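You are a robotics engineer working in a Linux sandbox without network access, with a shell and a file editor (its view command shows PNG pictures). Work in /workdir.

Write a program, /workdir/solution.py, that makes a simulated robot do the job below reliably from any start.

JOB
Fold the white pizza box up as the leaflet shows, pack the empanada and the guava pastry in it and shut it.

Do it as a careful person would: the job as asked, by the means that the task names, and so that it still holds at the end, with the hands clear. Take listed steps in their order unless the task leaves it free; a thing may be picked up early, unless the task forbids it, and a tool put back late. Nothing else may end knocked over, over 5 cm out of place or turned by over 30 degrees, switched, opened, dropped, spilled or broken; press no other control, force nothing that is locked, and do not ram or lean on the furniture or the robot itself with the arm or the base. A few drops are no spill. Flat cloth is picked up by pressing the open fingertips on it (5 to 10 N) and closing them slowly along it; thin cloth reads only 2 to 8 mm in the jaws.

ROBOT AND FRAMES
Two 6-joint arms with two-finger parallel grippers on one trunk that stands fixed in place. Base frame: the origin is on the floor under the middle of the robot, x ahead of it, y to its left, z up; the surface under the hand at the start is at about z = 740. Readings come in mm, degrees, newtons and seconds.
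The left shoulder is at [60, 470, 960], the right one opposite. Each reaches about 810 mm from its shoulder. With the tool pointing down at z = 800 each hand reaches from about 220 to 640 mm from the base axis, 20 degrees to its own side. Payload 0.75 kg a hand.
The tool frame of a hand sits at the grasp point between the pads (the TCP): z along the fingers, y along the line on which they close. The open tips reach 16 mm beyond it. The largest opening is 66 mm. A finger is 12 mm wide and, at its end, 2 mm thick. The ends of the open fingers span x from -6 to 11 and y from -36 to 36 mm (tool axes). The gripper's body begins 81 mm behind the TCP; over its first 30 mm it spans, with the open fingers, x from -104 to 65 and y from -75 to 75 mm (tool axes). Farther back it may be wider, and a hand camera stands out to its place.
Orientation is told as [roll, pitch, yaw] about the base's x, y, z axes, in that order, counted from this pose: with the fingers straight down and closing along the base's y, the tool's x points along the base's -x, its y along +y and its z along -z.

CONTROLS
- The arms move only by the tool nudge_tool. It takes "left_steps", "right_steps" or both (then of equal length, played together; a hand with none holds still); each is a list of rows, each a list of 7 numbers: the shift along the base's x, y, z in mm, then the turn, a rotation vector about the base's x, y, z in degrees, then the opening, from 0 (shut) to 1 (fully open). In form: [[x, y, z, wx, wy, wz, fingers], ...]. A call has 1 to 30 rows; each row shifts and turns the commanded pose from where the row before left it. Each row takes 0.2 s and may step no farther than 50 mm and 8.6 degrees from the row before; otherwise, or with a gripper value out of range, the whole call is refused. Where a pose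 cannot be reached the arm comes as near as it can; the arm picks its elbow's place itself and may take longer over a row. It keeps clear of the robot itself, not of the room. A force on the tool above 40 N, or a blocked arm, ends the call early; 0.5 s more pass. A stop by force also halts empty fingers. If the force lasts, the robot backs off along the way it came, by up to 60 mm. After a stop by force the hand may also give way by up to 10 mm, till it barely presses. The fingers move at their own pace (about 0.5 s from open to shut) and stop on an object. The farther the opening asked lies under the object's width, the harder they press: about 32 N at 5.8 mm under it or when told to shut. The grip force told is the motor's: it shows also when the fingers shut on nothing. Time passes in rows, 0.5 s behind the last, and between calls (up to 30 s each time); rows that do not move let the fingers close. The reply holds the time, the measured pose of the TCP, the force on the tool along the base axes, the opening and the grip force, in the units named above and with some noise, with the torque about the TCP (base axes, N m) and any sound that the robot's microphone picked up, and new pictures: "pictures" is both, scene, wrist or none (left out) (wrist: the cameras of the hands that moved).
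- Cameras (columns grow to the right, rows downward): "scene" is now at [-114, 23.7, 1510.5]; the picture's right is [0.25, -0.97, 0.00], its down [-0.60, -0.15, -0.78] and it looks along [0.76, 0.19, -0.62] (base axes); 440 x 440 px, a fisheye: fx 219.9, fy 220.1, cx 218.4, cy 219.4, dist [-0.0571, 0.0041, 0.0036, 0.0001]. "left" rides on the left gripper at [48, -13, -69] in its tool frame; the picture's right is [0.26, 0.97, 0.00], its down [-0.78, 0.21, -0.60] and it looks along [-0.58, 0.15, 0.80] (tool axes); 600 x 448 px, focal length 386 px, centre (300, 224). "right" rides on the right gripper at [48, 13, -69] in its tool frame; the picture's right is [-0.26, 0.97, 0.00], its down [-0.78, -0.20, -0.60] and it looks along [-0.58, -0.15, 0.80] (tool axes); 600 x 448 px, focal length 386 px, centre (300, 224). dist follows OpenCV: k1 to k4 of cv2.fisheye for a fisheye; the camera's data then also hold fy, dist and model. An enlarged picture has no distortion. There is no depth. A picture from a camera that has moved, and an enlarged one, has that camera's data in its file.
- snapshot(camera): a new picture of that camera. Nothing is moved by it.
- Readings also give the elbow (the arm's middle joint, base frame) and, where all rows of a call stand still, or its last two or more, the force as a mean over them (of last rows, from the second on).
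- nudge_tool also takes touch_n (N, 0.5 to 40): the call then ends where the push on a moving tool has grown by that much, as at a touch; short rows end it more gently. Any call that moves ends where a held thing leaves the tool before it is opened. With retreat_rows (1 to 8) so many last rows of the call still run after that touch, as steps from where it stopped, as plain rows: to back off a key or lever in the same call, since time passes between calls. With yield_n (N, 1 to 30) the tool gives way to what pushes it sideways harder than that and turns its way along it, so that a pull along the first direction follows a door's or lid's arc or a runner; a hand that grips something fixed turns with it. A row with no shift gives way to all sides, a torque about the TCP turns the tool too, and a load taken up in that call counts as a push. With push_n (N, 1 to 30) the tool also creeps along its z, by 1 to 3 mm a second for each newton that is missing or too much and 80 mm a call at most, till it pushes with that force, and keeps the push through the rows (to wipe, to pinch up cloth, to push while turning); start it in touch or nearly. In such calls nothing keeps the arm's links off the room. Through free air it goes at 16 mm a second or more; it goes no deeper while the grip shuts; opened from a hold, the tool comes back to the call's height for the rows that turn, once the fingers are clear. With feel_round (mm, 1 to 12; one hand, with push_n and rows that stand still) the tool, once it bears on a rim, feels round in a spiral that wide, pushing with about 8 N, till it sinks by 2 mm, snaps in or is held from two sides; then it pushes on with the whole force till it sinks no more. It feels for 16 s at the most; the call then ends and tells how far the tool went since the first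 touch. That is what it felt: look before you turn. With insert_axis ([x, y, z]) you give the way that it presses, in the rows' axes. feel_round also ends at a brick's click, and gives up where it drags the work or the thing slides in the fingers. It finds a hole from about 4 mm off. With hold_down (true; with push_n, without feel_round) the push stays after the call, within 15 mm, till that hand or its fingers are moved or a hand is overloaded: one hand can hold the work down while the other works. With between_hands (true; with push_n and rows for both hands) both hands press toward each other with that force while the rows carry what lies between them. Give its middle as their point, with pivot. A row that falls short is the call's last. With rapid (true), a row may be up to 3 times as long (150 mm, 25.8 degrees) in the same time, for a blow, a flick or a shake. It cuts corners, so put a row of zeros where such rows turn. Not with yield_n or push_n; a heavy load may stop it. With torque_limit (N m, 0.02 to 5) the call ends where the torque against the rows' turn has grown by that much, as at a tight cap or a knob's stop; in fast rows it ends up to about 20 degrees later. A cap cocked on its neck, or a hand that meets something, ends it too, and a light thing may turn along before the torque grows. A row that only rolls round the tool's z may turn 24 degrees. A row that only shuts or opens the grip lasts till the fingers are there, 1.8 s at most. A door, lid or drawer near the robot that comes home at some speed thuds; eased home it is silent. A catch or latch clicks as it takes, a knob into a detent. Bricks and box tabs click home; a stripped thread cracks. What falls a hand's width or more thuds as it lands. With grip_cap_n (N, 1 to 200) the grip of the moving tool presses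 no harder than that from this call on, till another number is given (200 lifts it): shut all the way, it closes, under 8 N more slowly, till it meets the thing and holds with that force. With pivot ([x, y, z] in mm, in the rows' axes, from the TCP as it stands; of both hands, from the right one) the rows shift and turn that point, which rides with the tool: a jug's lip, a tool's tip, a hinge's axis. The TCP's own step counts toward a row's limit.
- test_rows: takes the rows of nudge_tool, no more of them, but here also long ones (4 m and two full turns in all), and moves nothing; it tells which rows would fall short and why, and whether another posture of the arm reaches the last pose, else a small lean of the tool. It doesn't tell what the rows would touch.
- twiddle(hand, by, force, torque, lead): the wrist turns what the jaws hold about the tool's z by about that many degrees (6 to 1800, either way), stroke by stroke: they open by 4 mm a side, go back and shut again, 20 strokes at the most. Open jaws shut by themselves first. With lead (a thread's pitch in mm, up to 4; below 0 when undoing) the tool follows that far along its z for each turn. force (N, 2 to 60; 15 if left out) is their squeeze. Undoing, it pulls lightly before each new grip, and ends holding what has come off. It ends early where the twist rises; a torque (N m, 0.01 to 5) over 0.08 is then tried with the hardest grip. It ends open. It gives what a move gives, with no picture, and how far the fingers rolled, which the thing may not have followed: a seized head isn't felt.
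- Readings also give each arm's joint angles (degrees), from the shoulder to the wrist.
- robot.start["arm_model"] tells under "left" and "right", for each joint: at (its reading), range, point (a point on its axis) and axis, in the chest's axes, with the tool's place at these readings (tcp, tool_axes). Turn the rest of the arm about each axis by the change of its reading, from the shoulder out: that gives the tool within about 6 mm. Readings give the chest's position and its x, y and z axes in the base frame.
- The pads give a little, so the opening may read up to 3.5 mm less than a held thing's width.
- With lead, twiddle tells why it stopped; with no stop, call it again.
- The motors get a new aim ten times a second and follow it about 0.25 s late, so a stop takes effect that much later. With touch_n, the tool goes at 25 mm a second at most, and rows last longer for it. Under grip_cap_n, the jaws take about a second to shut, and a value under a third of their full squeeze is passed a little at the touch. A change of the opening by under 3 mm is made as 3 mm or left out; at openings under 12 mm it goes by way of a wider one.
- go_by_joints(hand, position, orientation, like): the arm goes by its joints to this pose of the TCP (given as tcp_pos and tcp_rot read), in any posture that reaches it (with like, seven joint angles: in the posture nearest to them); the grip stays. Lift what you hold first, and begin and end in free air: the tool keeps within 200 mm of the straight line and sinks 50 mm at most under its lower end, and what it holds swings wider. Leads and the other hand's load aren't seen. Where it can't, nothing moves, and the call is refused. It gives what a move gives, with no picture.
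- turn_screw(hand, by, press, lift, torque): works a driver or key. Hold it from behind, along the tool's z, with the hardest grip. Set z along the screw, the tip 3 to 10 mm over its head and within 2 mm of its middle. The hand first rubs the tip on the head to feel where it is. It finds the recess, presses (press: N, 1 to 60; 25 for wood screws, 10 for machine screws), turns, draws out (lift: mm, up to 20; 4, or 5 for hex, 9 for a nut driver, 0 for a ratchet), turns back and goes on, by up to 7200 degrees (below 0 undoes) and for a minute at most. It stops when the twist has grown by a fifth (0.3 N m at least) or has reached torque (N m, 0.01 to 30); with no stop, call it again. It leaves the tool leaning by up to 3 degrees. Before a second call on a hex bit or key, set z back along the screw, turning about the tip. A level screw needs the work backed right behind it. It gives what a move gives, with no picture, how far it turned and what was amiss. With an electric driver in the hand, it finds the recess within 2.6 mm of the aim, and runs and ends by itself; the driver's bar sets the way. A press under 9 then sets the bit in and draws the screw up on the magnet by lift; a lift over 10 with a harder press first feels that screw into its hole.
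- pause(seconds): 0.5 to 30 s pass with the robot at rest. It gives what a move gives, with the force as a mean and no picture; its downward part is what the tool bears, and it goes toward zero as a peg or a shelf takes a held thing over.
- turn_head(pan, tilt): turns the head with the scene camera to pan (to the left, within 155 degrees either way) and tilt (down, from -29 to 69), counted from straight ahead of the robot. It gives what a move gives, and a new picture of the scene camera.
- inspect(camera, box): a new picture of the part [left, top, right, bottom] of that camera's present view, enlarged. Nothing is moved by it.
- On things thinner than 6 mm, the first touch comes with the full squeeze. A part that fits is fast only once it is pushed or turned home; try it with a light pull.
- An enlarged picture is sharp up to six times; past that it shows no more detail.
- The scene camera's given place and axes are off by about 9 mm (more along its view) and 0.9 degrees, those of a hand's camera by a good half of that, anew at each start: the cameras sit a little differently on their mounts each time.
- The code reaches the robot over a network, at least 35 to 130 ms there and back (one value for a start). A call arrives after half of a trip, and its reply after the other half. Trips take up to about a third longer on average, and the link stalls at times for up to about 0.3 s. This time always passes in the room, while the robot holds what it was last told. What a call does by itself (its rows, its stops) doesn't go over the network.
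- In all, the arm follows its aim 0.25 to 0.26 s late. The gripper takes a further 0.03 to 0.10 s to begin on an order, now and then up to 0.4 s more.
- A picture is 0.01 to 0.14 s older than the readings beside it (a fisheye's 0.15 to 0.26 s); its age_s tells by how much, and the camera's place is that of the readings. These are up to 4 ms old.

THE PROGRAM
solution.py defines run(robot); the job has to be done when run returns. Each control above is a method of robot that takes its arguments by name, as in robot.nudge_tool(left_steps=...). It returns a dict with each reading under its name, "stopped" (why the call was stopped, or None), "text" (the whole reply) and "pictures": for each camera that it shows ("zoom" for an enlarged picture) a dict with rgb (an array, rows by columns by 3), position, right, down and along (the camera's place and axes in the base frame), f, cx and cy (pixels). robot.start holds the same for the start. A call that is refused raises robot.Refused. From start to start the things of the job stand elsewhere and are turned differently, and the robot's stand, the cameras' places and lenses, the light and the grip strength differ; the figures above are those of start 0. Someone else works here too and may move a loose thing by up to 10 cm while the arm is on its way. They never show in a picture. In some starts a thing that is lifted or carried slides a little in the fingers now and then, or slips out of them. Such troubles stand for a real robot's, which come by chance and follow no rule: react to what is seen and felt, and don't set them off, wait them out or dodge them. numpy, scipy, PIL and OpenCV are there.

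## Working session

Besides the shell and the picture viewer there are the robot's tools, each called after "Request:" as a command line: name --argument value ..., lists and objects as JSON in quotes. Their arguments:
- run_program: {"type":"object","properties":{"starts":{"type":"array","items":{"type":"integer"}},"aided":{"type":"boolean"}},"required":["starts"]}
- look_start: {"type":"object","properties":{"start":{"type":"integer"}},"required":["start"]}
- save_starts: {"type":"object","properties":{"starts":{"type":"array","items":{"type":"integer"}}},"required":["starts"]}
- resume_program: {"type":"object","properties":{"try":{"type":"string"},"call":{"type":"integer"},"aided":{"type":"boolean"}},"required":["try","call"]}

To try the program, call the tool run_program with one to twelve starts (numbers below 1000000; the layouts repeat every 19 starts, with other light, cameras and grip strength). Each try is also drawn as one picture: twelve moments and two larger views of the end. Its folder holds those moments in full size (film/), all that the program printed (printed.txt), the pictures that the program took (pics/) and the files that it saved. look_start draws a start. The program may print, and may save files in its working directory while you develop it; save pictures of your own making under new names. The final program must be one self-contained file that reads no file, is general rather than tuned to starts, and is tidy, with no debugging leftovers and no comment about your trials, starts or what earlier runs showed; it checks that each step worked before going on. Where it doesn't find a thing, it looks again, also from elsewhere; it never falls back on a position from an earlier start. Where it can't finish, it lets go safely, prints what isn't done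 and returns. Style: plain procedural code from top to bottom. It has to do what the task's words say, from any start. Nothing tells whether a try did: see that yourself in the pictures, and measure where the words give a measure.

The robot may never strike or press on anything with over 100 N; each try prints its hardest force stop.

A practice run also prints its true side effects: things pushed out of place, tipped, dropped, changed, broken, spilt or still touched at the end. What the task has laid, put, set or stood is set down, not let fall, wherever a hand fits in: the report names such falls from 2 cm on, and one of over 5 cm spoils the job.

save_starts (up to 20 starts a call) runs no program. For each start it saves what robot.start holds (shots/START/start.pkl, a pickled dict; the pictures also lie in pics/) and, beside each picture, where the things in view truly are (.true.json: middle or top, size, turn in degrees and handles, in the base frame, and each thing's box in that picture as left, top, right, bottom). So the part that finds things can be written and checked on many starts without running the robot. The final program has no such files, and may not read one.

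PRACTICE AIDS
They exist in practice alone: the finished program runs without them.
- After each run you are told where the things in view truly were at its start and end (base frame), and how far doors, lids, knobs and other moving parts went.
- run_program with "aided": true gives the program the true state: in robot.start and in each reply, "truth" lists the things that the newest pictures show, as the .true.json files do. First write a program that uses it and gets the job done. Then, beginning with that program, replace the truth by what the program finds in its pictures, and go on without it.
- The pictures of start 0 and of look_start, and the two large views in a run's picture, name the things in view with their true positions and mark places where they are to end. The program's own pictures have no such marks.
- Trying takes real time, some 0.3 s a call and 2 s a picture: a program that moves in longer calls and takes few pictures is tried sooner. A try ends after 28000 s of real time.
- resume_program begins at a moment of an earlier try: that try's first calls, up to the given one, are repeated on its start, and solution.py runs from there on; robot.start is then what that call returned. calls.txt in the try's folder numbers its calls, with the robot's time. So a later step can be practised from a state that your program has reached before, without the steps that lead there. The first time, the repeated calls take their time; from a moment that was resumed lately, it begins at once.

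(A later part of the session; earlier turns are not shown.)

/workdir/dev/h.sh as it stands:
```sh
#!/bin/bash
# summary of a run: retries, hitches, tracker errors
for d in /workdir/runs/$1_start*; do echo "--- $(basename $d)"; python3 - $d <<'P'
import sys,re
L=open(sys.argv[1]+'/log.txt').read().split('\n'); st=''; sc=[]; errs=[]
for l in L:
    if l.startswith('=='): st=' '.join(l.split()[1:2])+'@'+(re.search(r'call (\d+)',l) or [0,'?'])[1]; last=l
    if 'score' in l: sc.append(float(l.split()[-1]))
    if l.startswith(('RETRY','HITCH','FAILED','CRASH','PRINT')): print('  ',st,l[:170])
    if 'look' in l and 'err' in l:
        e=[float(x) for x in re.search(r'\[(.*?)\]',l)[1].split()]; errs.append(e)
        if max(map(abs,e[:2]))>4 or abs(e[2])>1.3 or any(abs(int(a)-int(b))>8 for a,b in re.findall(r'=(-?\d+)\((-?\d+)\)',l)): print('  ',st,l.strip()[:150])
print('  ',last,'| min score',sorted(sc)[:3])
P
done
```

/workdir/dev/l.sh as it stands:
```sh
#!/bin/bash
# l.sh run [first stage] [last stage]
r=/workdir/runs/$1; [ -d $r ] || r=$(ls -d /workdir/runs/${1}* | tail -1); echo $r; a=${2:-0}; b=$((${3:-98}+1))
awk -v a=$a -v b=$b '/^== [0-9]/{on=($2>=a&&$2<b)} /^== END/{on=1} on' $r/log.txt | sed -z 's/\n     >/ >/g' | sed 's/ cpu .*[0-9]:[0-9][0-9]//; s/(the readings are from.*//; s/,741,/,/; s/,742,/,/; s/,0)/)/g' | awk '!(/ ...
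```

Request:
run_program --starts '[21,22,25,27,30,32,36,31]' --aided true

```text
start 21: the program ran to its end; ended at 411 s after 195 calls; force stops 1, the hardest at 40 N; side effects: none; picture: runs/092_start21/film.png
truly, at the start (base frame, mm): white pizza box middle [338.0, 140.0, 741.0], turned -11.0 degrees; empanada middle [414.0, -205.0, 755.0], turned -71.0 degrees; white pizza box inside top [339.0, 142.0, 743.0], turned -11.0 degrees; guava pastry middle [512.0, -183.0, 755.0], turned -81.0 degrees; white pizza box inner wall middle [307.0, -22.0, 741.0], turned to 0.0 degrees (shut 90.0, open 0.0); white pizza box wall top middle [312.0, 5.0, 741.0], turned to -0.0 degrees (shut 90.0, open 0.0); white pizza box front wall middle [317.0, 31.0, 741.0], turned to -0.0 degrees (shut 90.0, open 0.0); white pizza box right front ear middle [420.0, 10.0, 741.0], turned to -0.0 degrees (shut 90.0, open 0.0); white pizza box back wall middle [360.0, 249.0, 741.0], turned to -0.0 degrees (shut 90.0, open 0.0); small baking sheet middle [463.0, -194.0, 744.0], turned -77.0 degrees; white pizza box right side middle [442.0, 120.0, 741.0], turned to 0.0 degrees (shut 90.0, open 0.0); white pizza box right back ear middle [463.0, 228.0, 741.0], turned to 0.0 degrees (shut 90.0, open 0.0); white pizza box left side middle [235.0, 160.0, 741.0], turned to 0.0 degrees (shut 90.0, open 0.0); white pizza box left back ear middle [256.0, 269.0, 741.0], turned to 0.0 degrees (shut 90.0, open 0.0); white pizza box lid middle [380.0, 352.0, 741.0], turned to 0.0 degrees (shut 90.0, open 0.0); white pizza box right lid wing middle [474.0, 337.0, 741.0], turned to 0.0 degrees (shut 90.0, open 0.0)
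truly, at the end (base frame, mm): white pizza box middle [319.0, -313.0, 752.0], turned 4.0 degrees; empanada middle [414.0, -205.0, 755.0], turned -71.0 degrees; white pizza box inside top [318.0, -311.0, 753.0], turned 4.0 degrees; guava pastry middle [512.0, -183.0, 755.0], turned -81.0 degrees; white pizza box inner wall middle [319.0, -406.0, 797.0], turned to 62.7 degrees (shut 90.0, open 0.0); white pizza box wall top middle [322.0, -430.0, 788.0], turned to 53.8 degrees (shut 90.0, open 0.0); white pizza box right front ear middle [375.0, -396.0, 780.0], turned to 85.0 degrees (shut 90.0, open 0.0); white pizza box front wall middle [323.0, -415.0, 766.0], turned to 51.7 degrees (shut 90.0, open 0.0); white pizza box left front ear middle [269.0, -403.0, 767.0], turned to 85.4 degrees (shut 90.0, open 0.0); white pizza box right side middle [398.0, -309.0, 785.0], turned to 86.7 degrees (shut 90.0, open 0.0); white pizza box left side middle [234.0, -319.0, 766.0], turned to 87.6 degrees (shut 90.0, open 0.0); white pizza box right back ear middle [369.0, -211.0, 788.0], turned to 54.5 degrees (shut 90.0, open 0.0); white pizza box left back ear middle [249.0, -219.0, 773.0], turned to 54.8 degrees (shut 90.0, open 0.0); white pizza box back wall middle [311.0, -202.0, 756.0], turned to -1.4 degrees (shut 90.0, open 0.0); small baking sheet middle [463.0, -194.0, 744.0], turned -77.0 degrees; white pizza box lid middle [304.0, -97.0, 755.0], turned to -1.4 degrees (shut 90.0, open 0.0)
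truly, parts that move: white pizza box inner wall turns from 90 (shut) to 0 (open) degrees: 0 at the start, 0 to 110.8 on the way, 62.7 at the end; white pizza box wall top turns from 90 (shut) to 0 (open) degrees: -0 at the start, -0.1 to 97.5 on the way, 53.8 at the end; white pizza box front wall turns from 90 (shut) to 0 (open) degrees: -0 at the start, -1.5 to 90.4 on the way, 51.7 at the end; white pizza box right front ear turns from 90 (shut) to 0 (open) degrees: -0 at the start, -14.8 to 145.4 on the way, 85 at the end; white pizza box back wall turns from 90 (shut) to 0 (open) degrees: -0 at the start, -1.4 to 2 on the way, -1.4 at the end; white pizza box right side turns from 90 (shut) to 0 (open) degrees: 0 at the start, 0 to 141.6 on the way, 86.7 at the end; white pizza box right back ear turns from 90 (shut) to 0 (open) degrees: 0 at the start, -14.7 to 107.6 on the way, 54.5 at the end; white pizza box left side turns from 90 (shut) to 0 (open) degrees: 0 at the start, 0 to 148 on the way, 87.6 at the end

start 22: the program ran to its end; ended at 293 s after 129 calls; force stops 0; side effects: none; picture: runs/092_start22/film.png
truly, at the start (base frame, mm): white pizza box middle [281.0, 93.0, 741.0], turned -1.0 degrees; empanada middle [442.0, -219.0, 755.0], turned 102.0 degrees; white pizza box inside top [281.0, 95.0, 743.0], turned -1.0 degrees; guava pastry middle [342.0, -230.0, 755.0], turned 92.0 degrees; small baking sheet middle [392.0, -224.0, 744.0], turned 96.0 degrees; white pizza box inner wall middle [278.0, -72.0, 741.0], turned to 0.0 degrees (shut 90.0, open 0.0); white pizza box right front ear middle [384.0, -21.0, 741.0], turned to -0.0 degrees (shut 90.0, open 0.0); white pizza box right side middle [386.0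, 91.0, 741.0], turned to 0.0 degrees (shut 90.0, open 0.0); white pizza box front wall middle [279.0, -18.0, 741.0], turned to -0.0 degrees (shut 90.0, open 0.0); white pizza box back wall middle [282.0, 204.0, 741.0], turned to -0.0 degrees (shut 90.0, open 0.0); white pizza box wall top middle [278.0, -45.0, 741.0], turned to -0.0 degrees (shut 90.0, open 0.0); white pizza box right back ear middle [388.0, 201.0, 741.0], turned to 0.0 degrees (shut 90.0, open 0.0); pizza box leaflet middle [627.0, 38.0, 873.0], turned -91.0 degrees; white pizza box lid middle [284.0, 309.0, 741.0], turned to 0.0 degrees (shut 90.0, open 0.0); white pizza box right lid wing middle [380.0, 311.0, 741.0], turned to 0.0 degrees (shut 90.0, open 0.0); white pizza box left lid wing middle [189.0, 314.0, 741.0], turned to 0.0 degrees (shut 90.0, open 0.0)
truly, at the end (base frame, mm): white pizza box middle [408.0, 142.0, 741.0], turned -1.0 degrees; empanada middle [442.0, -219.0, 755.0], turned 102.0 degrees; white pizza box inside top [408.0, 144.0, 743.0], turned -1.0 degrees; guava pastry middle [342.0, -230.0, 755.0], turned 92.0 degrees; white pizza box lid flap middle [412.0, 459.0, 742.0], turned to 0.0 degrees (shut 90.0, open 0.0); white pizza box lid middle [410.0, 359.0, 742.0], turned to -0.0 degrees (shut 90.0, open 0.0); white pizza box left lid wing middle [315.0, 363.0, 742.0], turned to 0.3 degrees (shut 90.0, open 0.0); small baking sheet middle [392.0, -224.0, 744.0], turned 96.0 degrees; white pizza box right lid wing middle [506.0, 360.0, 742.0], turned to 0.3 degrees (shut 90.0, open 0.0); white pizza box back wall middle [409.0, 253.0, 742.0], turned to 0.0 degrees (shut 90.0, open 0.0); white pizza box right back ear middle [494.0, 251.0, 765.0], turned to -0.2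 degrees (shut 90.0, open 0.0); white pizza box left back ear middle [304.0, 254.0, 742.0], turned to 0.4 degrees (shut 90.0, open 0.0); sauce lid middle [380.0, 702.0, 754.0], turned -90.0 degrees; pot divider middle [435.0, 740.0, 766.0], turned -90.0 degrees; drying board middle [385.0, 740.0, 751.0], turned -90.0 degrees; white pizza box right side middle [492.0, 141.0, 765.0], turned to 82.5 degrees (shut 90.0, open 0.0)
truly, parts that move: white pizza box inner wall turns from 90 (shut) to 0 (open) degrees: 0 at the start, 0 to 0.3 on the way, 0.1 at the end; white pizza box right front ear turns from 90 (shut) to 0 (open) degrees: -0 at the start, -13 to 0.1 on the way, -0.1 at the end; white pizza box right side turns from 90 (shut) to 0 (open) degrees: 0 at the start, 0 to 140.7 on the way, 82.5 at the end; white pizza box front wall turns from 90 (shut) to 0 (open) degrees: -0 at the start, -0.2 to 0.4 on the way, 0.3 at the end; white pizza box back wall turns from 90 (shut) to 0 (open) degrees: -0 at the start, -0.1 to 0.1 on the way, 0 at the end; white pizza box wall top turns from 90 (shut) to 0 (open) degrees: -0 at the start, -0.2 to 0.6 on the way, 0.6 at the end; white pizza box right back ear turns from 90 (shut) to 0 (open) degrees: 0 at the start, -12.9 to 0.2 on the way, -0.2 at the end; white pizza box lid turns from 90 (shut) to 0 (open) degrees: 0 at the start, -0.1 to 0.1 on the way, -0 at the end

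start 25: the program ran to its end; ended at 648 s after 289 calls; force stops 0; side effects: none; picture: runs/092_start25/film.png
truly, at the start (base frame, mm): white pizza box middle [354.0, 127.0, 741.0], turned 26.0 degrees; empanada middle [369.0, -212.0, 755.0], turned -63.0 degrees; white pizza box inside top [354.0, 128.0, 743.0], turned 26.0 degrees; guava pastry middle [462.0, -176.0, 755.0], turned -73.0 degrees; small baking sheet middle [415.0, -194.0, 744.0], turned -69.0 degrees; white pizza box left side middle [259.0, 80.0, 741.0], turned to 0.0 degrees (shut 90.0, open 0.0); white pizza box front wall middle [403.0, 27.0, 741.0], turned to -0.0 degrees (shut 90.0, open 0.0); white pizza box left front ear middle [309.0, -21.0, 741.0], turned to -0.0 degrees (shut 90.0, open 0.0); white pizza box wall top middle [415.0, 3.0, 741.0], turned to -0.0 degrees (shut 90.0, open 0.0); white pizza box inner wall middle [427.0, -22.0, 741.0], turned to 0.0 degrees (shut 90.0, open 0.0); white pizza box back wall middle [306.0, 226.0, 741.0], turned to -0.0 degrees (shut 90.0, open 0.0); white pizza box right side middle [449.0, 173.0, 741.0], turned to 0.0 degrees (shut 90.0, open 0.0); white pizza box left back ear middle [211.0, 179.0, 741.0], turned to 0.0 degrees (shut 90.0, open 0.0); white pizza box right front ear middle [499.0, 72.0, 741.0], turned to -0.0 degrees (shut 90.0, open 0.0); white pizza box right back ear middle [401.0, 272.0, 741.0], turned to 0.0 degrees (shut 90.0, open 0.0); white pizza box lid middle [259.0, 321.0, 741.0], turned to 0.0 degrees (shut 90.0, open 0.0)
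truly, at the end (base frame, mm): white pizza box middle [326.0, 72.0, 741.0], turned -4.0 degrees; empanada middle [293.0, 72.0, 754.0], turned -95.0 degrees; white pizza box inside top [326.0, 74.0, 743.0], turned -4.0 degrees; guava pastry middle [357.0, 67.0, 754.0], turned -95.0 degrees; small baking sheet middle [417.0, -193.0, 744.0], turned -69.0 degrees; white pizza box back wall middle [332.0, 160.0, 766.0], turned to 87.6 degrees (shut 90.0, open 0.0); white pizza box left back ear middle [277.0, 159.0, 766.0], turned to 89.8 degrees (shut 90.0, open 0.0); white pizza box right back ear middle [386.0, 152.0, 766.0], turned to 89.9 degrees (shut 90.0, open 0.0); white pizza box lid middle [327.0, 79.0, 786.0], turned to 94.6 degrees (shut 90.0, open 0.0); white pizza box left lid wing middle [249.0, 82.0, 768.0], turned to 87.8 degrees (shut 90.0, open 0.0); white pizza box right lid wing middle [404.0, 72.0, 768.0], turned to 88.8 degrees (shut 90.0, open 0.0); white pizza box left side middle [245.0, 77.0, 766.0], turned to 89.6 degrees (shut 90.0, open 0.0); white pizza box right side middle [408.0, 67.0, 766.0], turned to 89.6 degrees (shut 90.0, open 0.0); white pizza box wall top middle [321.0, -11.0, 790.0], turned to 80.5 degrees (shut 90.0, open 0.0); sauce lid middle [430.0, 702.0, 754.0], turned -90.0 degrees; white pizza box front wall middle [321.0, -14.0, 766.0], turned to 89.5 degrees (shut 90.0, open 0.0)
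truly, parts that move: white pizza box left side turns from 90 (shut) to 0 (open) degrees: 0 at the start, 0 to 145 on the way, 89.6 at the end; white pizza box front wall turns from 90 (shut) to 0 (open) degrees: -0 at the start, -2.1 to 90.5 on the way, 89.5 at the end; white pizza box left front ear turns from 90 (shut) to 0 (open) degrees: -0 at the start, -24.5 to 142 on the way, 89.7 at the end; white pizza box wall top turns from 90 (shut) to 0 (open) degrees: -0 at the start, -0.1 to 97.8 on the way, 80.5 at the end; white pizza box inner wall turns from 90 (shut) to 0 (open) degrees: 0 at the start, 0 to 111.1 on the way, 98.6 at the end; white pizza box back wall turns from 90 (shut) to 0 (open) degrees: -0 at the start, -0.8 to 90.5 on the way, 87.6 at the end; white pizza box right side turns from 90 (shut) to 0 (open) degrees: 0 at the start, 0 to 141.4 on the way, 89.6 at the end; white pizza box left back ear turns from 90 (shut) to 0 (open) degrees: 0 at the start, -24.5 to 147.8 on the way, 89.8 at the end

start 27: the program ran to its end; ended at 652 s after 304 calls; force stops 0; side effects: none; picture: runs/092_start27/film.png
truly, at the start (base frame, mm): white pizza box middle [331.0, 32.0, 741.0], turned -17.0 degrees; empanada middle [445.0, -243.0, 755.0], turned 108.0 degrees; white pizza box inside top [332.0, 33.0, 743.0], turned -17.0 degrees; guava pastry middle [348.0, -264.0, 755.0], turned 98.0 degrees; small baking sheet middle [396.0, -253.0, 744.0], turned 102.0 degrees; white pizza box right side middle [432.0, 1.0, 741.0], turned to 0.0 degrees (shut 90.0, open 0.0); white pizza box back wall middle [363.0, 138.0, 741.0], turned to -0.0 degrees (shut 90.0, open 0.0); white pizza box front wall middle [299.0, -74.0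, 741.0], turned to -0.0 degrees (shut 90.0, open 0.0); white pizza box left side middle [230.0, 62.0, 741.0], turned to 0.0 degrees (shut 90.0, open 0.0); white pizza box right back ear middle [464.0, 106.0, 741.0], turned to 0.0 degrees (shut 90.0, open 0.0); white pizza box wall top middle [291.0, -101.0, 741.0], turned to -0.0 degrees (shut 90.0, open 0.0); white pizza box right front ear middle [400.0, -107.0, 741.0], turned to -0.0 degrees (shut 90.0, open 0.0); white pizza box inner wall middle [283.0, -126.0, 741.0], turned to 0.0 degrees (shut 90.0, open 0.0); white pizza box left back ear middle [262.0, 168.0, 741.0], turned to 0.0 degrees (shut 90.0, open 0.0); white pizza box lid middle [394.0, 239.0, 741.0], turned to 0.0 degrees (shut 90.0, open 0.0); white pizza box right lid wing middle [487.0, 214.0, 741.0], turned to 0.0 degrees (shut 90.0, open 0.0)
truly, at the end (base frame, mm): white pizza box middle [324.0, 68.0, 741.0], turned 2.0 degrees; empanada middle [359.0, 67.0, 754.0], turned 92.0 degrees; white pizza box inside top [324.0, 69.0, 743.0], turned 2.0 degrees; small baking sheet middle [397.0, -253.0, 744.0], turned 102.0 degrees; white pizza box back wall middle [322.0, 155.0, 766.0], turned to 87.4 degrees (shut 90.0, open 0.0); white pizza box right back ear middle [376.0, 153.0, 766.0], turned to 89.4 degrees (shut 90.0, open 0.0); white pizza box left back ear middle [267.0, 150.0, 766.0], turned to 89.4 degrees (shut 90.0, open 0.0); sauce lid middle [430.0, 652.0, 754.0], turned -90.0 degrees; white pizza box lid middle [324.0, 75.0, 788.0], turned to 93.6 degrees (shut 90.0, open 0.0); white pizza box right lid wing middle [401.0, 74.0, 769.0], turned to 88.6 degrees (shut 90.0, open 0.0); white pizza box right side middle [406.0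, 70.0, 766.0], turned to 89.6 degrees (shut 90.0, open 0.0); white pizza box left lid wing middle [247.0, 70.0, 769.0], turned to 88.4 degrees (shut 90.0, open 0.0); white pizza box wall top middle [326.0, -16.0, 790.0], turned to 81.3 degrees (shut 90.0, open 0.0); white pizza box left side middle [242.0, 65.0, 766.0], turned to 89.6 degrees (shut 90.0, open 0.0); drying board middle [435.0, 690.0, 751.0], turned -90.0 degrees; white pizza box front wall middle [327.0, -19.0, 766.0], turned to 89.5 degrees (shut 90.0, open 0.0)
truly, parts that move: white pizza box right side turns from 90 (shut) to 0 (open) degrees: 0 at the start, 0 to 142.5 on the way, 89.6 at the end; white pizza box back wall turns from 90 (shut) to 0 (open) degrees: -0 at the start, -0.2 to 90.5 on the way, 87.4 at the end; white pizza box front wall turns from 90 (shut) to 0 (open) degrees: -0 at the start, -1.7 to 90.5 on the way, 89.5 at the end; white pizza box left side turns from 90 (shut) to 0 (open) degrees: 0 at the start, 0 to 145.9 on the way, 89.6 at the end; white pizza box right back ear turns from 90 (shut) to 0 (open) degrees: 0 at the start, -17.5 to 154.3 on the way, 89.4 at the end; white pizza box wall top turns from 90 (shut) to 0 (open) degrees: -0 at the start, -0.1 to 97.6 on the way, 81.3 at the end; white pizza box right front ear turns from 90 (shut) to 0 (open) degrees: -0 at the start, -17.5 to 141.7 on the way, 89.6 at the end; white pizza box inner wall turns from 90 (shut) to 0 (open) degrees: 0 at the start, 0 to 110.7 on the way, 97.7 at the end

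start 30: the program ran to its end; ended at 620 s after 288 calls; force stops 0; side effects: none; picture: runs/092_start30/film.png
truly, at the start (base frame, mm): white pizza box middle [260.0, 144.0, 741.0], turned -3.0 degrees; empanada middle [298.0, -145.0, 755.0], turned -84.0 degrees; white pizza box inside top [260.0, 145.0, 743.0], turned -3.0 degrees; guava pastry middle [398.0, -146.0, 755.0], turned -94.0 degrees; white pizza box right side middle [366.0, 139.0, 741.0], turned to 0.0 degrees (shut 90.0, open 0.0); white pizza box right front ear middle [360.0, 26.0, 741.0], turned to -0.0 degrees (shut 90.0, open 0.0); white pizza box front wall middle [255.0, 33.0, 741.0], turned to -0.0 degrees (shut 90.0, open 0.0); white pizza box right back ear middle [370.0, 249.0, 741.0], turned to 0.0 degrees (shut 90.0, open 0.0); white pizza box back wall middle [265.0, 254.0, 741.0], turned to -0.0 degrees (shut 90.0, open 0.0); white pizza box inner wall middle [253.0, -21.0, 741.0], turned to 0.0 degrees (shut 90.0, open 0.0); pizza box leaflet middle [613.0, 124.0, 873.0], turned -87.0 degrees; small baking sheet middle [348.0, -146.0, 744.0], turned -90.0 degrees; white pizza box right lid wing middle [365.0, 358.0, 741.0], turned to 0.0 degrees (shut 90.0, open 0.0); white pizza box lid middle [270.0, 360.0, 741.0], turned to 0.0 degrees (shut 90.0, open 0.0); white pizza box lid flap middle [274.0, 460.0, 741.0], turned to 0.0 degrees (shut 90.0, open 0.0)
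truly, at the end (base frame, mm): white pizza box middle [333.0, 75.0, 741.0], turned 2.0 degrees; empanada middle [299.0, 71.0, 754.0], turned -91.0 degrees; white pizza box inside top [333.0, 77.0, 743.0], turned 2.0 degrees; guava pastry middle [364.0, 74.0, 754.0], turned -89.0 degrees; white pizza box back wall middle [330.0, 163.0, 766.0], turned to 87.5 degrees (shut 90.0, open 0.0); small baking sheet middle [350.0, -145.0, 744.0], turned -90.0 degrees; white pizza box right back ear middle [385.0, 160.0, 766.0], turned to 90.5 degrees (shut 90.0, open 0.0); white pizza box left back ear middle [276.0, 157.0, 766.0], turned to 89.4 degrees (shut 90.0, open 0.0); white pizza box lid middle [333.0, 82.0, 788.0], turned to 93.2 degrees (shut 90.0, open 0.0); white pizza box right lid wing middle [410.0, 81.0, 770.0], turned to 88.7 degrees (shut 90.0, open 0.0); white pizza box right side middle [414.0, 77.0, 766.0], turned to 89.6 degrees (shut 90.0, open 0.0); white pizza box left lid wing middle [255.0, 77.0, 770.0], turned to 87.8 degrees (shut 90.0, open 0.0); white pizza box left side middle [251.0, 72.0, 766.0], turned to 89.6 degrees (shut 90.0, open 0.0); white pizza box wall top middle [335.0, -9.0, 790.0], turned to 81.0 degrees (shut 90.0, open 0.0); white pizza box front wall middle [335.0, -12.0, 766.0], turned to 89.5 degrees (shut 90.0, open 0.0); white pizza box left front ear middle [283.0, -10.0, 766.0], turned to 89.6 degrees (shut 90.0, open 0.0)
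truly, parts that move: white pizza box right side turns from 90 (shut) to 0 (open) degrees: 0 at the start, 0 to 141.2 on the way, 89.6 at the end; white pizza box right front ear turns from 90 (shut) to 0 (open) degrees: -0 at the start, -13.9 to 143.3 on the way, 89.6 at the end; white pizza box front wall turns from 90 (shut) to 0 (open) degrees: -0 at the start, -2 to 90.5 on the way, 89.5 at the end; white pizza box right back ear turns from 90 (shut) to 0 (open) degrees: 0 at the start, -13.8 to 158.3 on the way, 90.5 at the end; white pizza box back wall turns from 90 (shut) to 0 (open) degrees: -0 at the start, -0.5 to 90.6 on the way, 87.5 at the end; white pizza box inner wall turns from 90 (shut) to 0 (open) degrees: 0 at the start, 0 to 111.3 on the way, 98.1 at the end; white pizza box right lid wing turns from 90 (shut) to 0 (open) degrees: 0 at the start, 0 to 150.3 on the way, 88.7 at the end; white pizza box lid turns from 90 (shut) to 0 (open) degrees: 0 at the start, -0.3 to 95.4 on the way, 93.2 at the end

start 32: the program ran to its end; ended at 732 s after 334 calls; force stops 0; side effects: none; picture: runs/092_start32/film.png
truly, at the start (base frame, mm): white pizza box middle [297.0, 134.0, 741.0], turned 18.0 degrees; empanada middle [475.0, -210.0, 755.0], turned -72.0 degrees; white pizza box inside top [297.0, 136.0, 743.0], turned 18.0 degrees; guava pastry middle [573.0, -189.0, 755.0], turned -82.0 degrees; white pizza box right side middle [398.0, 166.0, 741.0], turned to 0.0 degrees (shut 90.0, open 0.0); white pizza box right back ear middle [364.0, 271.0, 741.0], turned to 0.0 degrees (shut 90.0, open 0.0); white pizza box back wall middle [263.0, 239.0, 741.0], turned to -0.0 degrees (shut 90.0, open 0.0); white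 pizza box right front ear middle [432.0, 59.0, 741.0], turned to -0.0 degrees (shut 90.0, open 0.0); white pizza box front wall middle [331.0, 29.0, 741.0], turned to -0.0 degrees (shut 90.0, open 0.0); white pizza box inner wall middle [348.0, -23.0, 741.0], turned to 0.0 degrees (shut 90.0, open 0.0); white pizza box wall top middle [340.0, 2.0, 741.0], turned to -0.0 degrees (shut 90.0, open 0.0); white pizza box right lid wing middle [321.0, 372.0, 741.0], turned to 0.0 degrees (shut 90.0, open 0.0); white pizza box left side middle [197.0, 102.0, 741.0], turned to 0.0 degrees (shut 90.0, open 0.0); white pizza box lid middle [231.0, 340.0, 741.0], turned to -0.0 degrees (shut 90.0, open 0.0); pizza box leaflet middle [660.0, 212.0, 873.0], turned -84.0 degrees; white pizza box left front ear middle [231.0, -5.0, 741.0], turned to -0.0 degrees (shut 90.0, open 0.0)
truly, at the end (base frame, mm): white pizza box middle [326.0, 69.0, 741.0], turned 0.0 degrees; empanada middle [292.0, 76.0, 754.0], turned -93.0 degrees; white pizza box inside top [326.0, 71.0, 743.0], turned 0.0 degrees; white pizza box back wall middle [326.0, 157.0, 766.0], turned to 87.2 degrees (shut 90.0, open 0.0); white pizza box right back ear middle [381.0, 153.0, 766.0], turned to 89.4 degrees (shut 90.0, open 0.0); white pizza box left back ear middle [272.0, 153.0, 766.0], turned to 89.4 degrees (shut 90.0, open 0.0); small baking sheet middle [524.0, -199.0, 744.0], turned -78.0 degrees; white pizza box lid middle [326.0, 76.0, 791.0], turned to 91.5 degrees (shut 90.0, open 0.0); white pizza box right lid wing middle [404.0, 73.0, 773.0], turned to 87.7 degrees (shut 90.0, open 0.0); white pizza box left lid wing middle [249.0, 73.0, 773.0], turned to 89.2 degrees (shut 90.0, open 0.0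); white pizza box right side middle [408.0, 69.0, 766.0], turned to 89.6 degrees (shut 90.0, open 0.0); white pizza box wall top middle [327.0, -14.0, 790.0], turned to 80.6 degrees (shut 90.0, open 0.0); white pizza box left side middle [245.0, 69.0, 766.0], turned to 89.6 degrees (shut 90.0, open 0.0); white pizza box front wall middle [327.0, -18.0, 766.0], turned to 89.5 degrees (shut 90.0, open 0.0); pizza box leaflet middle [660.0, 212.0, 873.0], turned -84.0 degrees; sauce lid middle [430.0, 702.0, 754.0], turned -90.0 degrees
truly, parts that move: white pizza box right side turns from 90 (shut) to 0 (open) degrees: 0 at the start, -0.1 to 145.4 on the way, 89.6 at the end; white pizza box right back ear turns from 90 (shut) to 0 (open) degrees: 0 at the start, -25.4 to 152.5 on the way, 89.4 at the end; white pizza box back wall turns from 90 (shut) to 0 (open) degrees: -0 at the start, -0.7 to 90.6 on the way, 87.2 at the end; white pizza box right front ear turns from 90 (shut) to 0 (open) degrees: -0 at the start, -25.5 to 142.5 on the way, 89.6 at the end; white pizza box front wall turns from 90 (shut) to 0 (open) degrees: -0 at the start, -1.5 to 90.7 on the way, 89.5 at the end; white pizza box inner wall turns from 90 (shut) to 0 (open) degrees: 0 at the start, 0 to 110.6 on the way, 98.5 at the end; white pizza box wall top turns from 90 (shut) to 0 (open) degrees: -0 at the start, -0 to 98.6 on the way, 80.6 at the end; white pizza box right lid wing turns from 90 (shut) to 0 (open) degrees: 0 at the start, 0 to 148 on the way, 87.7 at the end

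start 36: the program ran to its end; ended at 628 s after 281 calls; force stops 0; side effects: none; picture: runs/092_start36/film.png
truly, at the start (base frame, mm): white pizza box middle [393.0, 127.0, 741.0], turned -15.0 degrees; empanada middle [453.0, -205.0, 755.0], turned 84.0 degrees; white pizza box inside top [393.0, 129.0, 743.0], turned -15.0 degrees; guava pastry middle [356.0, -184.0, 755.0], turned 74.0 degrees; white pizza box front wall middle [365.0, 20.0, 741.0], turned to -0.0 degrees (shut 90.0, open 0.0); white pizza box wall top middle [358.0, -6.0, 741.0], turned to -0.0 degrees (shut 90.0, open 0.0); white pizza box left front ear middle [262.0, 45.0, 741.0], turned to -0.0 degrees (shut 90.0, open 0.0); white pizza box left side middle [290.0, 154.0, 741.0], turned to 0.0 degrees (shut 90.0, open 0.0); white pizza box inner wall middle [351.0, -32.0, 741.0], turned to 0.0 degrees (shut 90.0, open 0.0); small baking sheet middle [404.0, -195.0, 744.0], turned 78.0 degrees; white pizza box right front ear middle [466.0, -8.0, 741.0], turned to -0.0 degrees (shut 90.0, open 0.0); white pizza box right side middle [495.0, 101.0, 741.0], turned to 0.0 degrees (shut 90.0, open 0.0); white pizza box back wall middle [421.0, 235.0, 741.0], turned to -0.0 degrees (shut 90.0, open 0.0); white pizza box left back ear middle [318.0, 261.0, 741.0], turned to 0.0 degrees (shut 90.0, open 0.0); white pizza box right back ear middle [523.0, 207.0, 741.0], turned to 0.0 degrees (shut 90.0, open 0.0); pizza box leaflet middle [673.0, 181.0, 873.0], turned -92.0 degrees
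truly, at the end (base frame, mm): white pizza box middle [322.0, 73.0, 741.0], turned -2.0 degrees; empanada middle [354.0, 73.0, 754.0], turned 89.0 degrees; white pizza box inside top [322.0, 75.0, 743.0], turned -2.0 degrees; guava pastry middle [291.0, 75.0, 754.0], turned 88.0 degrees; small baking sheet middle [405.0, -195.0, 744.0], turned 78.0 degrees; white pizza box back wall middle [325.0, 161.0, 766.0], turned to 87.4 degrees (shut 90.0, open 0.0); white pizza box right back ear middle [380.0, 155.0, 766.0], turned to 89.4 degrees (shut 90.0, open 0.0); white pizza box left back ear middle [271.0, 159.0, 766.0], turned to 89.4 degrees (shut 90.0, open 0.0); white pizza box lid middle [323.0, 81.0, 788.0], turned to 93.4 degrees (shut 90.0, open 0.0); white pizza box right lid wing middle [400.0, 75.0, 770.0], turned to 88.1 degrees (shut 90.0, open 0.0); white pizza box left lid wing middle [245.0, 80.0, 770.0], turned to 88.7 degrees (shut 90.0, open 0.0); white pizza box right side middle [404.0, 71.0, 766.0], turned to 89.6 degrees (shut 90.0, open 0.0); white pizza box left side middle [241.0, 76.0, 766.0], turned to 89.6 degrees (shut 90.0, open 0.0); sauce lid middle [380.0, 702.0, 754.0], turned -90.0 degrees; white pizza box wall top middle [319.0, -10.0, 790.0], turned to 80.4 degrees (shut 90.0, open 0.0); white pizza box front wall middle [319.0, -13.0, 766.0], turned to 89.5 degrees (shut 90.0, open 0.0)
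truly, parts that move: white pizza box front wall turns from 90 (shut) to 0 (open) degrees: -0 at the start, -2.4 to 90.5 on the way, 89.5 at the end; white pizza box wall top turns from 90 (shut) to 0 (open) degrees: -0 at the start, -0 to 98.2 on the way, 80.4 at the end; white pizza box left front ear turns from 90 (shut) to 0 (open) degrees: -0 at the start, -28 to 145.4 on the way, 89.7 at the end; white pizza box left side turns from 90 (shut) to 0 (open) degrees: 0 at the start, 0 to 146.8 on the way, 89.6 at the end; white pizza box inner wall turns from 90 (shut) to 0 (open) degrees: 0 at the start, 0 to 111.1 on the way, 98.6 at the end; white pizza box right front ear turns from 90 (shut) to 0 (open) degrees: -0 at the start, -14.5 to 141.1 on the way, 89.7 at the end; white pizza box right side turns from 90 (shut) to 0 (open) degrees: 0 at the start, 0 to 141.5 on the way, 89.6 at the end; white pizza box back wall turns from 90 (shut) to 0 (open) degrees: -0 at the start, -0.6 to 90.6 on the way, 87.4 at the end

start 31: the program ran to its end; ended at 670 s after 309 calls; force stops 0; side effects: none; picture: runs/092_start31/film.png
truly, at the start (base frame, mm): white pizza box middle [401.0, 3.0, 741.0], turned -3.0 degrees; empanada middle [391.0, -322.0, 755.0], turned -77.0 degrees; white pizza box inside top [401.0, 4.0, 743.0], turned -3.0 degrees; guava pastry middle [490.0, -311.0, 755.0], turned -87.0 degrees; small baking sheet middle [441.0, -317.0, 744.0], turned -83.0 degrees; white pizza box left side middle [295.0, 9.0, 741.0], turned to 0.0 degrees (shut 90.0, open 0.0); white pizza box back wall middle [407.0, 113.0, 741.0], turned to -0.0 degrees (shut 90.0, open 0.0); white pizza box left back ear middle [302.0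, 119.0, 741.0], turned to 0.0 degrees (shut 90.0, open 0.0); white pizza box front wall middle [394.0, -108.0, 741.0], turned to -0.0 degrees (shut 90.0, open 0.0); white pizza box left front ear middle [289.0, -103.0, 741.0], turned to -0.0 degrees (shut 90.0, open 0.0); white pizza box right side middle [506.0, -4.0, 741.0], turned to 0.0 degrees (shut 90.0, open 0.0); white pizza box wall top middle [393.0, -135.0, 741.0], turned to -0.0 degrees (shut 90.0, open 0.0); white pizza box right back ear middle [513.0, 107.0, 741.0], turned to 0.0 degrees (shut 90.0, open 0.0); white pizza box inner wall middle [391.0, -162.0, 741.0], turned to 0.0 degrees (shut 90.0, open 0.0); white pizza box right front ear middle [500.0, -116.0, 741.0], turned to -0.0 degrees (shut 90.0, open 0.0); white pizza box lid middle [413.0, 219.0, 741.0], turned to 0.0 degrees (shut 90.0, open 0.0)
truly, at the end (base frame, mm): white pizza box middle [329.0, 74.0, 741.0], turned 0.0 degrees; white pizza box inside top [329.0, 75.0, 743.0], turned 0.0 degrees; guava pastry middle [362.0, 72.0, 754.0], turned -91.0 degrees; small baking sheet middle [440.0, -317.0, 744.0], turned -83.0 degrees; white pizza box back wall middle [329.0, 161.0, 766.0], turned to 87.4 degrees (shut 90.0, open 0.0); white pizza box right back ear middle [384.0, 157.0, 766.0], turned to 89.4 degrees (shut 90.0, open 0.0); white pizza box left back ear middle [274.0, 157.0, 766.0], turned to 89.4 degrees (shut 90.0, open 0.0); white pizza box lid middle [329.0, 81.0, 789.0], turned to 93.1 degrees (shut 90.0, open 0.0); carrier lid middle [305.0, 660.0, 748.0], turned -90.0 degrees; white pizza box right lid wing middle [407.0, 78.0, 770.0], turned to 88.3 degrees (shut 90.0, open 0.0); white pizza box left lid wing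 middle [252.0, 77.0, 770.0], turned to 88.7 degrees (shut 90.0, open 0.0); white pizza box right side middle [411.0, 74.0, 766.0], turned to 89.6 degrees (shut 90.0, open 0.0); drying board middle [485.0, 640.0, 751.0], turned -90.0 degrees; white pizza box left side middle [248.0, 73.0, 766.0], turned to 89.6 degrees (shut 90.0, open 0.0); sauce tub middle [480.0, 678.0, 763.0], turned -90.0 degrees; white pizza box wall top middle [330.0, -10.0, 790.0], turned to 80.7 degrees (shut 90.0, open 0.0)
truly, parts that move: white pizza box left side turns from 90 (shut) to 0 (open) degrees: 0 at the start, 0 to 146.6 on the way, 89.6 at the end; white pizza box back wall turns from 90 (shut) to 0 (open) degrees: -0 at the start, -0.3 to 90.5 on the way, 87.4 at the end; white pizza box left back ear turns from 90 (shut) to 0 (open) degrees: 0 at the start, -27.9 to 148.5 on the way, 89.4 at the end; white pizza box front wall turns from 90 (shut) to 0 (open) degrees: -0 at the start, -0.4 to 91.2 on the way, 89.5 at the end; white pizza box left front ear turns from 90 (shut) to 0 (open) degrees: -0 at the start, -27.9 to 141.7 on the way, 89.7 at the end; white pizza box right side turns from 90 (shut) to 0 (open) degrees: 0 at the start, 0 to 141.5 on the way, 89.6 at the end; white pizza box wall top turns from 90 (shut) to 0 (open) degrees: -0 at the start, -0 to 98 on the way, 80.7 at the end; white pizza box right back ear turns from 90 (shut) to 0 (open) degrees: 0 at the start, -14.4 to 154.3 on the way, 89.4 at the end
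```

```bash
cd /workdir; dev/h.sh 092
```

```text
--- 092_start21
   9@130 HITCH roll the front wall in seat:2 stopped in row 2 (left hand): the force on the tool passed its limit at 40 N (the readings are from after the stop); the commanded pos
   9@130 RETRY roll the front wall in
   9@130 HITCH roll the front wall in let_go:8 the box is not to be seen
   9@130 RETRY roll the front wall in
   9@130 HITCH roll the front wall in let_go:8 the box is not to be seen
   9@130 RETRY roll the front wall in
   9@130 HITCH roll the front wall in let_go:8 the box is not to be seen
   9@130 FAILED roll the front wall in
   == 9 roll the front wall in call 130 t 285.00 cpu 14.33 02:41:47 | min score [-0.19, -0.15, -0.15]
--- 092_start22
   2@42 RETRY fold the near side wall
   2@42 RETRY fold the near side wall
   2@42 RETRY fold the near side wall
   2@42 FAILED fold the near side wall
   == 2 fold the near side wall call 42 t 87.20 cpu 5.07 02:34:05 | min score [0.25, 0.26, 0.27]
--- 092_start25
   == END call 289 t 647.30 02:57:13 | min score [0.19, 0.2, 0.23]
--- 092_start27
   18@256 HITCH pack the guava pastry pack:18 the pastry has been moved
   18@256 RETRY pack the guava pastry
   == END call 304 t 652.00 02:56:16 | min score [0.22, 0.23, 0.24]
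--- 092_start30
   19@268 look is_shut:4 err [0.3 1.5 0.4] LBE=82(89) LW=79(88)
   == END call 288 t 620.30 02:55:46 | min score [0.22, 0.24, 0.25]
--- 092_start31
   2@42 RETRY fold the near side wall
   2@42 look dev_run:10 err [-2.9 -1.  -0.7] RBE=9(-0)
   2@42 look look_again:2 err [-2.3 -0.9 -0.4] RBE=9(-0)
   3@91 look look_again:2 err [-0.8 -1.  -0.2] LFE=-3(-12) RBE=8(-0)
   == END call 309 t 670.20 02:57:21 | min score [0.18, 0.18, 0.19]
--- 092_start32
   1@21 RETRY fold the far side wall
   1@21 look dev_run:10 err [-1.7 -2.  -0.2] LS=6(0) LBE=11(0)
   1@21 look look_again:2 err [-2.3 -1.2 -0.3] LFE=6(0) LS=6(0) LBE=11(0)
   1@21 look fold_wall:16 err [-1.9 -1.4 -0.2] RBE=1(-10) LS=6(0) LBE=11(0)
   2@58 look slide:11 err [-2.4 -1.7  0.3] RBE=1(-10) LBE=7(0)
   2@58 look slide:11 err [-2.3 -1.6  0.3] RBE=1(-10) LBE=7(0)
   2@58 look look_again:2 err [-2.2 -0.7 -0. ] RBE=0(-10) LBE=6(0)
   2@58 look fold_wall:16 err [-2.9 -0.9 -0.5] RBE=1(-10)
   2@58 RETRY fold the near side wall
   2@58 look dev_run:10 err [-2.4 -1.1 -0.5] RBE=1(-10)
   2@58 look slide:11 err [-2.9 -1.3 -0.4] RBE=-0(-10)
   18@286 HITCH pack the guava pastry pack:18 the pastry has been moved
   18@286 RETRY pack the guava pastry
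   == END call 334 t 732.20 03:01:24 | min score [0.15, 0.19, 0.19]
--- 092_start36
   == END call 281 t 627.90 02:56:32 | min score [0.13, 0.2, 0.21]
```

```bash
cd /workdir; dev/l.sh 092_start21 9 9 | head -60
```

```text
/workdir/runs/092_start21
== 9 roll the front wall in call 130 t 285.00
131 slide:9 l 1,42,2 e 1,-0,-1 F -3,2,17 w0/26 > box=(344,155,-4)
132 drag:9 l 6,44,2 e 5,2,-0 F -4,11,15 w0/26 > FW=38 box=(329,84,-4)
133 drag:12 l 2,37,2 e 8,2,0 F -1,9,15 w0/26 > box=(325,78,-4)
134 drag:13 l 2,37,2 e 1,-5,0 F -2,-4,10 w0/26
135 slide:11 l -8,264,194 e -0,-1,-2 F 0,-0,-7 w0/26 > box=(324,82,-4)
   look slide:11 err [0.7 0.3 0. ]
137 pin:4 l -1,43,2 e -1,1,-1 F -4,5,26 w0/26 > box=(325,80,-4)
   look look_again:2 err [ 0.9  0.9 -0. ]
139 roll_front:10 r 0,-141,62 e 0,0,1 F -4,-6,4 w50/0
140 creep:4 r 1,-128,59 e 1,-0,-1 F -6,-6,3 w50/0
141 creep:4 r -1,-101,71 e -1,0,-2 F -5,-8,3 w50/0 > FW=57 WT=56
142 creep:4 r -1,-84,70 e -2,0,-3 F -5,-9,2 w50/0 > LS=84 LFE=86 FW=68 WT=60
143 creep:4 r -2,-68,64 e -3,-0,-5 F 1,-1,6 w40/1 > LFE=88 RFE=88 FW=79 WT=67
144 creep:4 r -1,-60,60 e -4,1,-4 F -0,-2,-6 w40/0 > LFE=92 RFE=96 FW=86 WT=69 IW=4
145 creep:4 r -0,-58,56 e -4,2,-4 F -5,-8,6 w37/1 > LFE=96 RFE=99 FW=88 WT=73 IW=6
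146 creep:4 r 0,-59,48 e -3,1,-6 F -4,-6,5 w37/1 > LS=88 RS=88 LFE=94 RFE=97 WT=87 IW=8
147 creep:4 r 1,-59,43 e -3,1,-7 F -4,-8,8 w35/1 > LS=90 RS=91 LFE=91 RFE=94 FW=87 WT=96 IW=10
149 creep:4 l -2,44,2 e -1,0,-1 F -9,8,23 w0/26
149 creep:4 r 1,-58,39 e -2,0,-4 F -1,-1,1 w32/2 > WT=97 IW=15
149 creep:4 r 1,-58,39 e -2,0,-4 F -1,-1,1 w32/2
150 creep:4 r 1,-61,30 e -1,-1,-5 F -3,-7,8 w28/2 > RFE=92 FW=89 IW=38
151 creep:4 r 1,-65,23 e 0,-1,-5 F -3,-8,8 w23/3 > IW=53
152 creep:4 r 2,-71,22 e 1,-0,-3 F -0,-5,10 w18/10 > RFE=90 IW=62
153 seat:1 r -1,-79,11 e -1,1,-1 F -7,-12,5 w29/1
154 seat:2 r 0,-79,13 e 0,0,0 F -6,-11,2 w9/34 > RS=89 FW=90 WT=69 IW=111 box=(327,84,-4)
HITCH roll the front wall in seat:2 stopped in row 2 (left hand): the force on the tool passed its limit at 40 N 
156 let_go:7 l -4,66,55 e -1,2,-4 F 7,-6,-6 w12/0 > box=(327,86,-4,1)
159 let_go:6 r -0,-78,13 e 0,0,-1 F -0,-3,-0 w21/1 > FW=88 WT=71 IW=94 box=(327,81,-4)
160 let_go:7 r -3,-73,67 e -2,-0,-6 F 0,0,-6 w21/1 > BW=2 IW=90 LID=2 box=(324,82,781,-5,10)
161 let_go:8 r 26,-445,153 e -1,3,-1 F 8,3,-0 w21/2 > IW=89 box=(317,-297,848,-1,21) > box=(317,-299,848,-1,21)
RETRY roll the front wall in
170 let_go:6 r 29,-448,168 e -0,-0,-0 F 6,4,-1 w33/0 > LS=88 RS=87 LFE=85 RFE=85 BW=-1 FW=52 WT=54 IW=63 LID=-1 box=(319,-313,752,4,7)
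RETRY roll the front wall in
RETRY roll the front wall in
FAILED roll the front wall in
```

```bash
cd /workdir; dev/l.sh 092_start22 1 2 | grep -E "scoop|touch_down|RETRY|==|seen|pin" | cut -c1-130
```

```text
== 1 fold the far side wall call 21 t 36.30
29 pin:4 r 3,-49,1 e -2,-1,-2 F -4,-5,25 w0/27
31 scoop:3 l 137,10,18 e -1,2,-2 F -1,2,3 w66/0
32 touch_down:2 l 136,10,-5 e -2,2,-5 F -2,3,5 w66/0
33 scoop:5 l 125,11,-4 e 2,3,-4 F 24,-6,-4 w66/0
33 scoop:5 r 2,-50,1 e -3,-1,-2 F -9,-2,26 w0/25
34 scoop:7 l 99,1,17 e -16,-7,-6 F 8,-7,-6 w66/0 > RS=7 box=(339,148,2)
35 touch_down:2 l 126,11,-5 e -3,3,-5 F -7,5,6 w66/0
36 scoop:11 l 122,10,-1 e 4,2,-1 F 23,-8,-3 w66/1 > RS=12
   seen [331.6 143.6   1.9] RS=84
== 2 fold the near side wall call 42 t 87.20
56 pin:4 r 4,-48,2 e -1,-0,-1 F -3,-5,27 w0/26
58 scoop:3 l -137,14,21 e 1,2,1 F 2,-1,4 w66/0
59 touch_down:2 l -138,13,-1 e 0,1,-2 F -2,5,3 w66/0
60 scoop:5 l -108,16,3 e 15,4,3 F -6,6,3 w66/0
60 scoop:5 r 4,-48,2 e -1,0,-1 F 6,-3,27 w0/26
61 scoop:7 l -99,14,31 e 17,2,8 F -1,-0,-6 w66/0 > box=(407,149,-3)
62 touch_down:2 l -129,13,-0 e -0,1,-1 F -0,1,4 w66/0
63 scoop:11 l -113,15,1 e 5,3,0 F -5,5,4 w66/0
   seen [397.9 142.3  -3.5] RS=83
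RETRY fold the near side wall
   seen [398.8 143.   -3.4] RS=84
78 pin:4 r 4,-48,2 e -1,0,-1 F 1,-1,26 w0/26
80 scoop:3 l -138,13,21 e -0,1,1 F 1,-1,4 w66/0
81 touch_down:2 l -139,12,-1 e -1,0,-1 F 0,-1,4 w66/0
82 scoop:5 l -106,16,4 e 16,4,3 F -5,6,2 w66/0
82 scoop:5 r 4,-48,2 e -1,0,-1 F 10,-0,26 w0/26
83 scoop:7 l -97,14,32 e 18,2,9 F -1,0,-7 w66/0 > box=(410,148,0)
84 touch_down:2 l -128,11,-0 e 1,-1,-1 F 1,1,4 w66/0
85 scoop:11 l -113,14,1 e 5,2,0 F -4,5,4 w66/0
   seen [400.4 142.2  -0. ] RS=81
RETRY fold the near side wall
   seen [401.2 142.3   0. ] RS=82 RBE=4
94 pin:4 r 3,-48,2 e -2,-0,-1 F -1,-2,26 w0/26
96 scoop:3 l -138,12,22 e 0,0,2 F 1,-1,4 w66/0
97 touch_down:2 l -139,14,-1 e -1,2,-2 F -1,2,2 w66/0
98 scoop:5 l -105,15,5 e 16,3,4 F -5,6,3 w66/0
98 scoop:5 r 3,-49,2 e -2,-0,-1 F 5,-5,28 w0/26
99 scoop:7 l -95,14,32 e 20,2,9 F -0,-1,-7 w66/0
100 touch_down:2 l -129,12,1 e -0,0,1 F 0,-0,4 w66/0
101 scoop:11 l -113,14,1 e 5,2,1 F -4,6,4 w66/0 > box=(406,143,0)
   seen [397.8 138.   -0.4] RS=81 RBE=5
RETRY fold the near side wall
   seen [397.9 138.1  -0.3] RS=80 RBE=7
116 pin:4 r 5,-49,2 e -0,-1,-1 F 2,0,26 w0/26
118 scoop:3 l -138,12,20 e -0,-0,0 F 2,-2,4 w66/0
119 touch_down:2 l -139,13,-1 e -1,1,-2 F 1,-1,4 w66/0
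120 scoop:5 l -103,16,5 e 19,4,5 F -6,7,2 w66/0
120 scoop:5 r 5,-49,2 e -0,-1,-1 F 2,-9,28 w0/26
121 scoop:7 l -93,15,32 e 20,3,10 F -1,-0,-6 w66/0
122 touch_down:2 l -129,11,1 e 0,-1,0 F 0,-1,4 w66/0
123 scoop:11 l -114,14,0 e 4,2,-0 F -4,5,4 w66/0
   seen [402.4 143.   -0.3] RS=81 RBE=4
```

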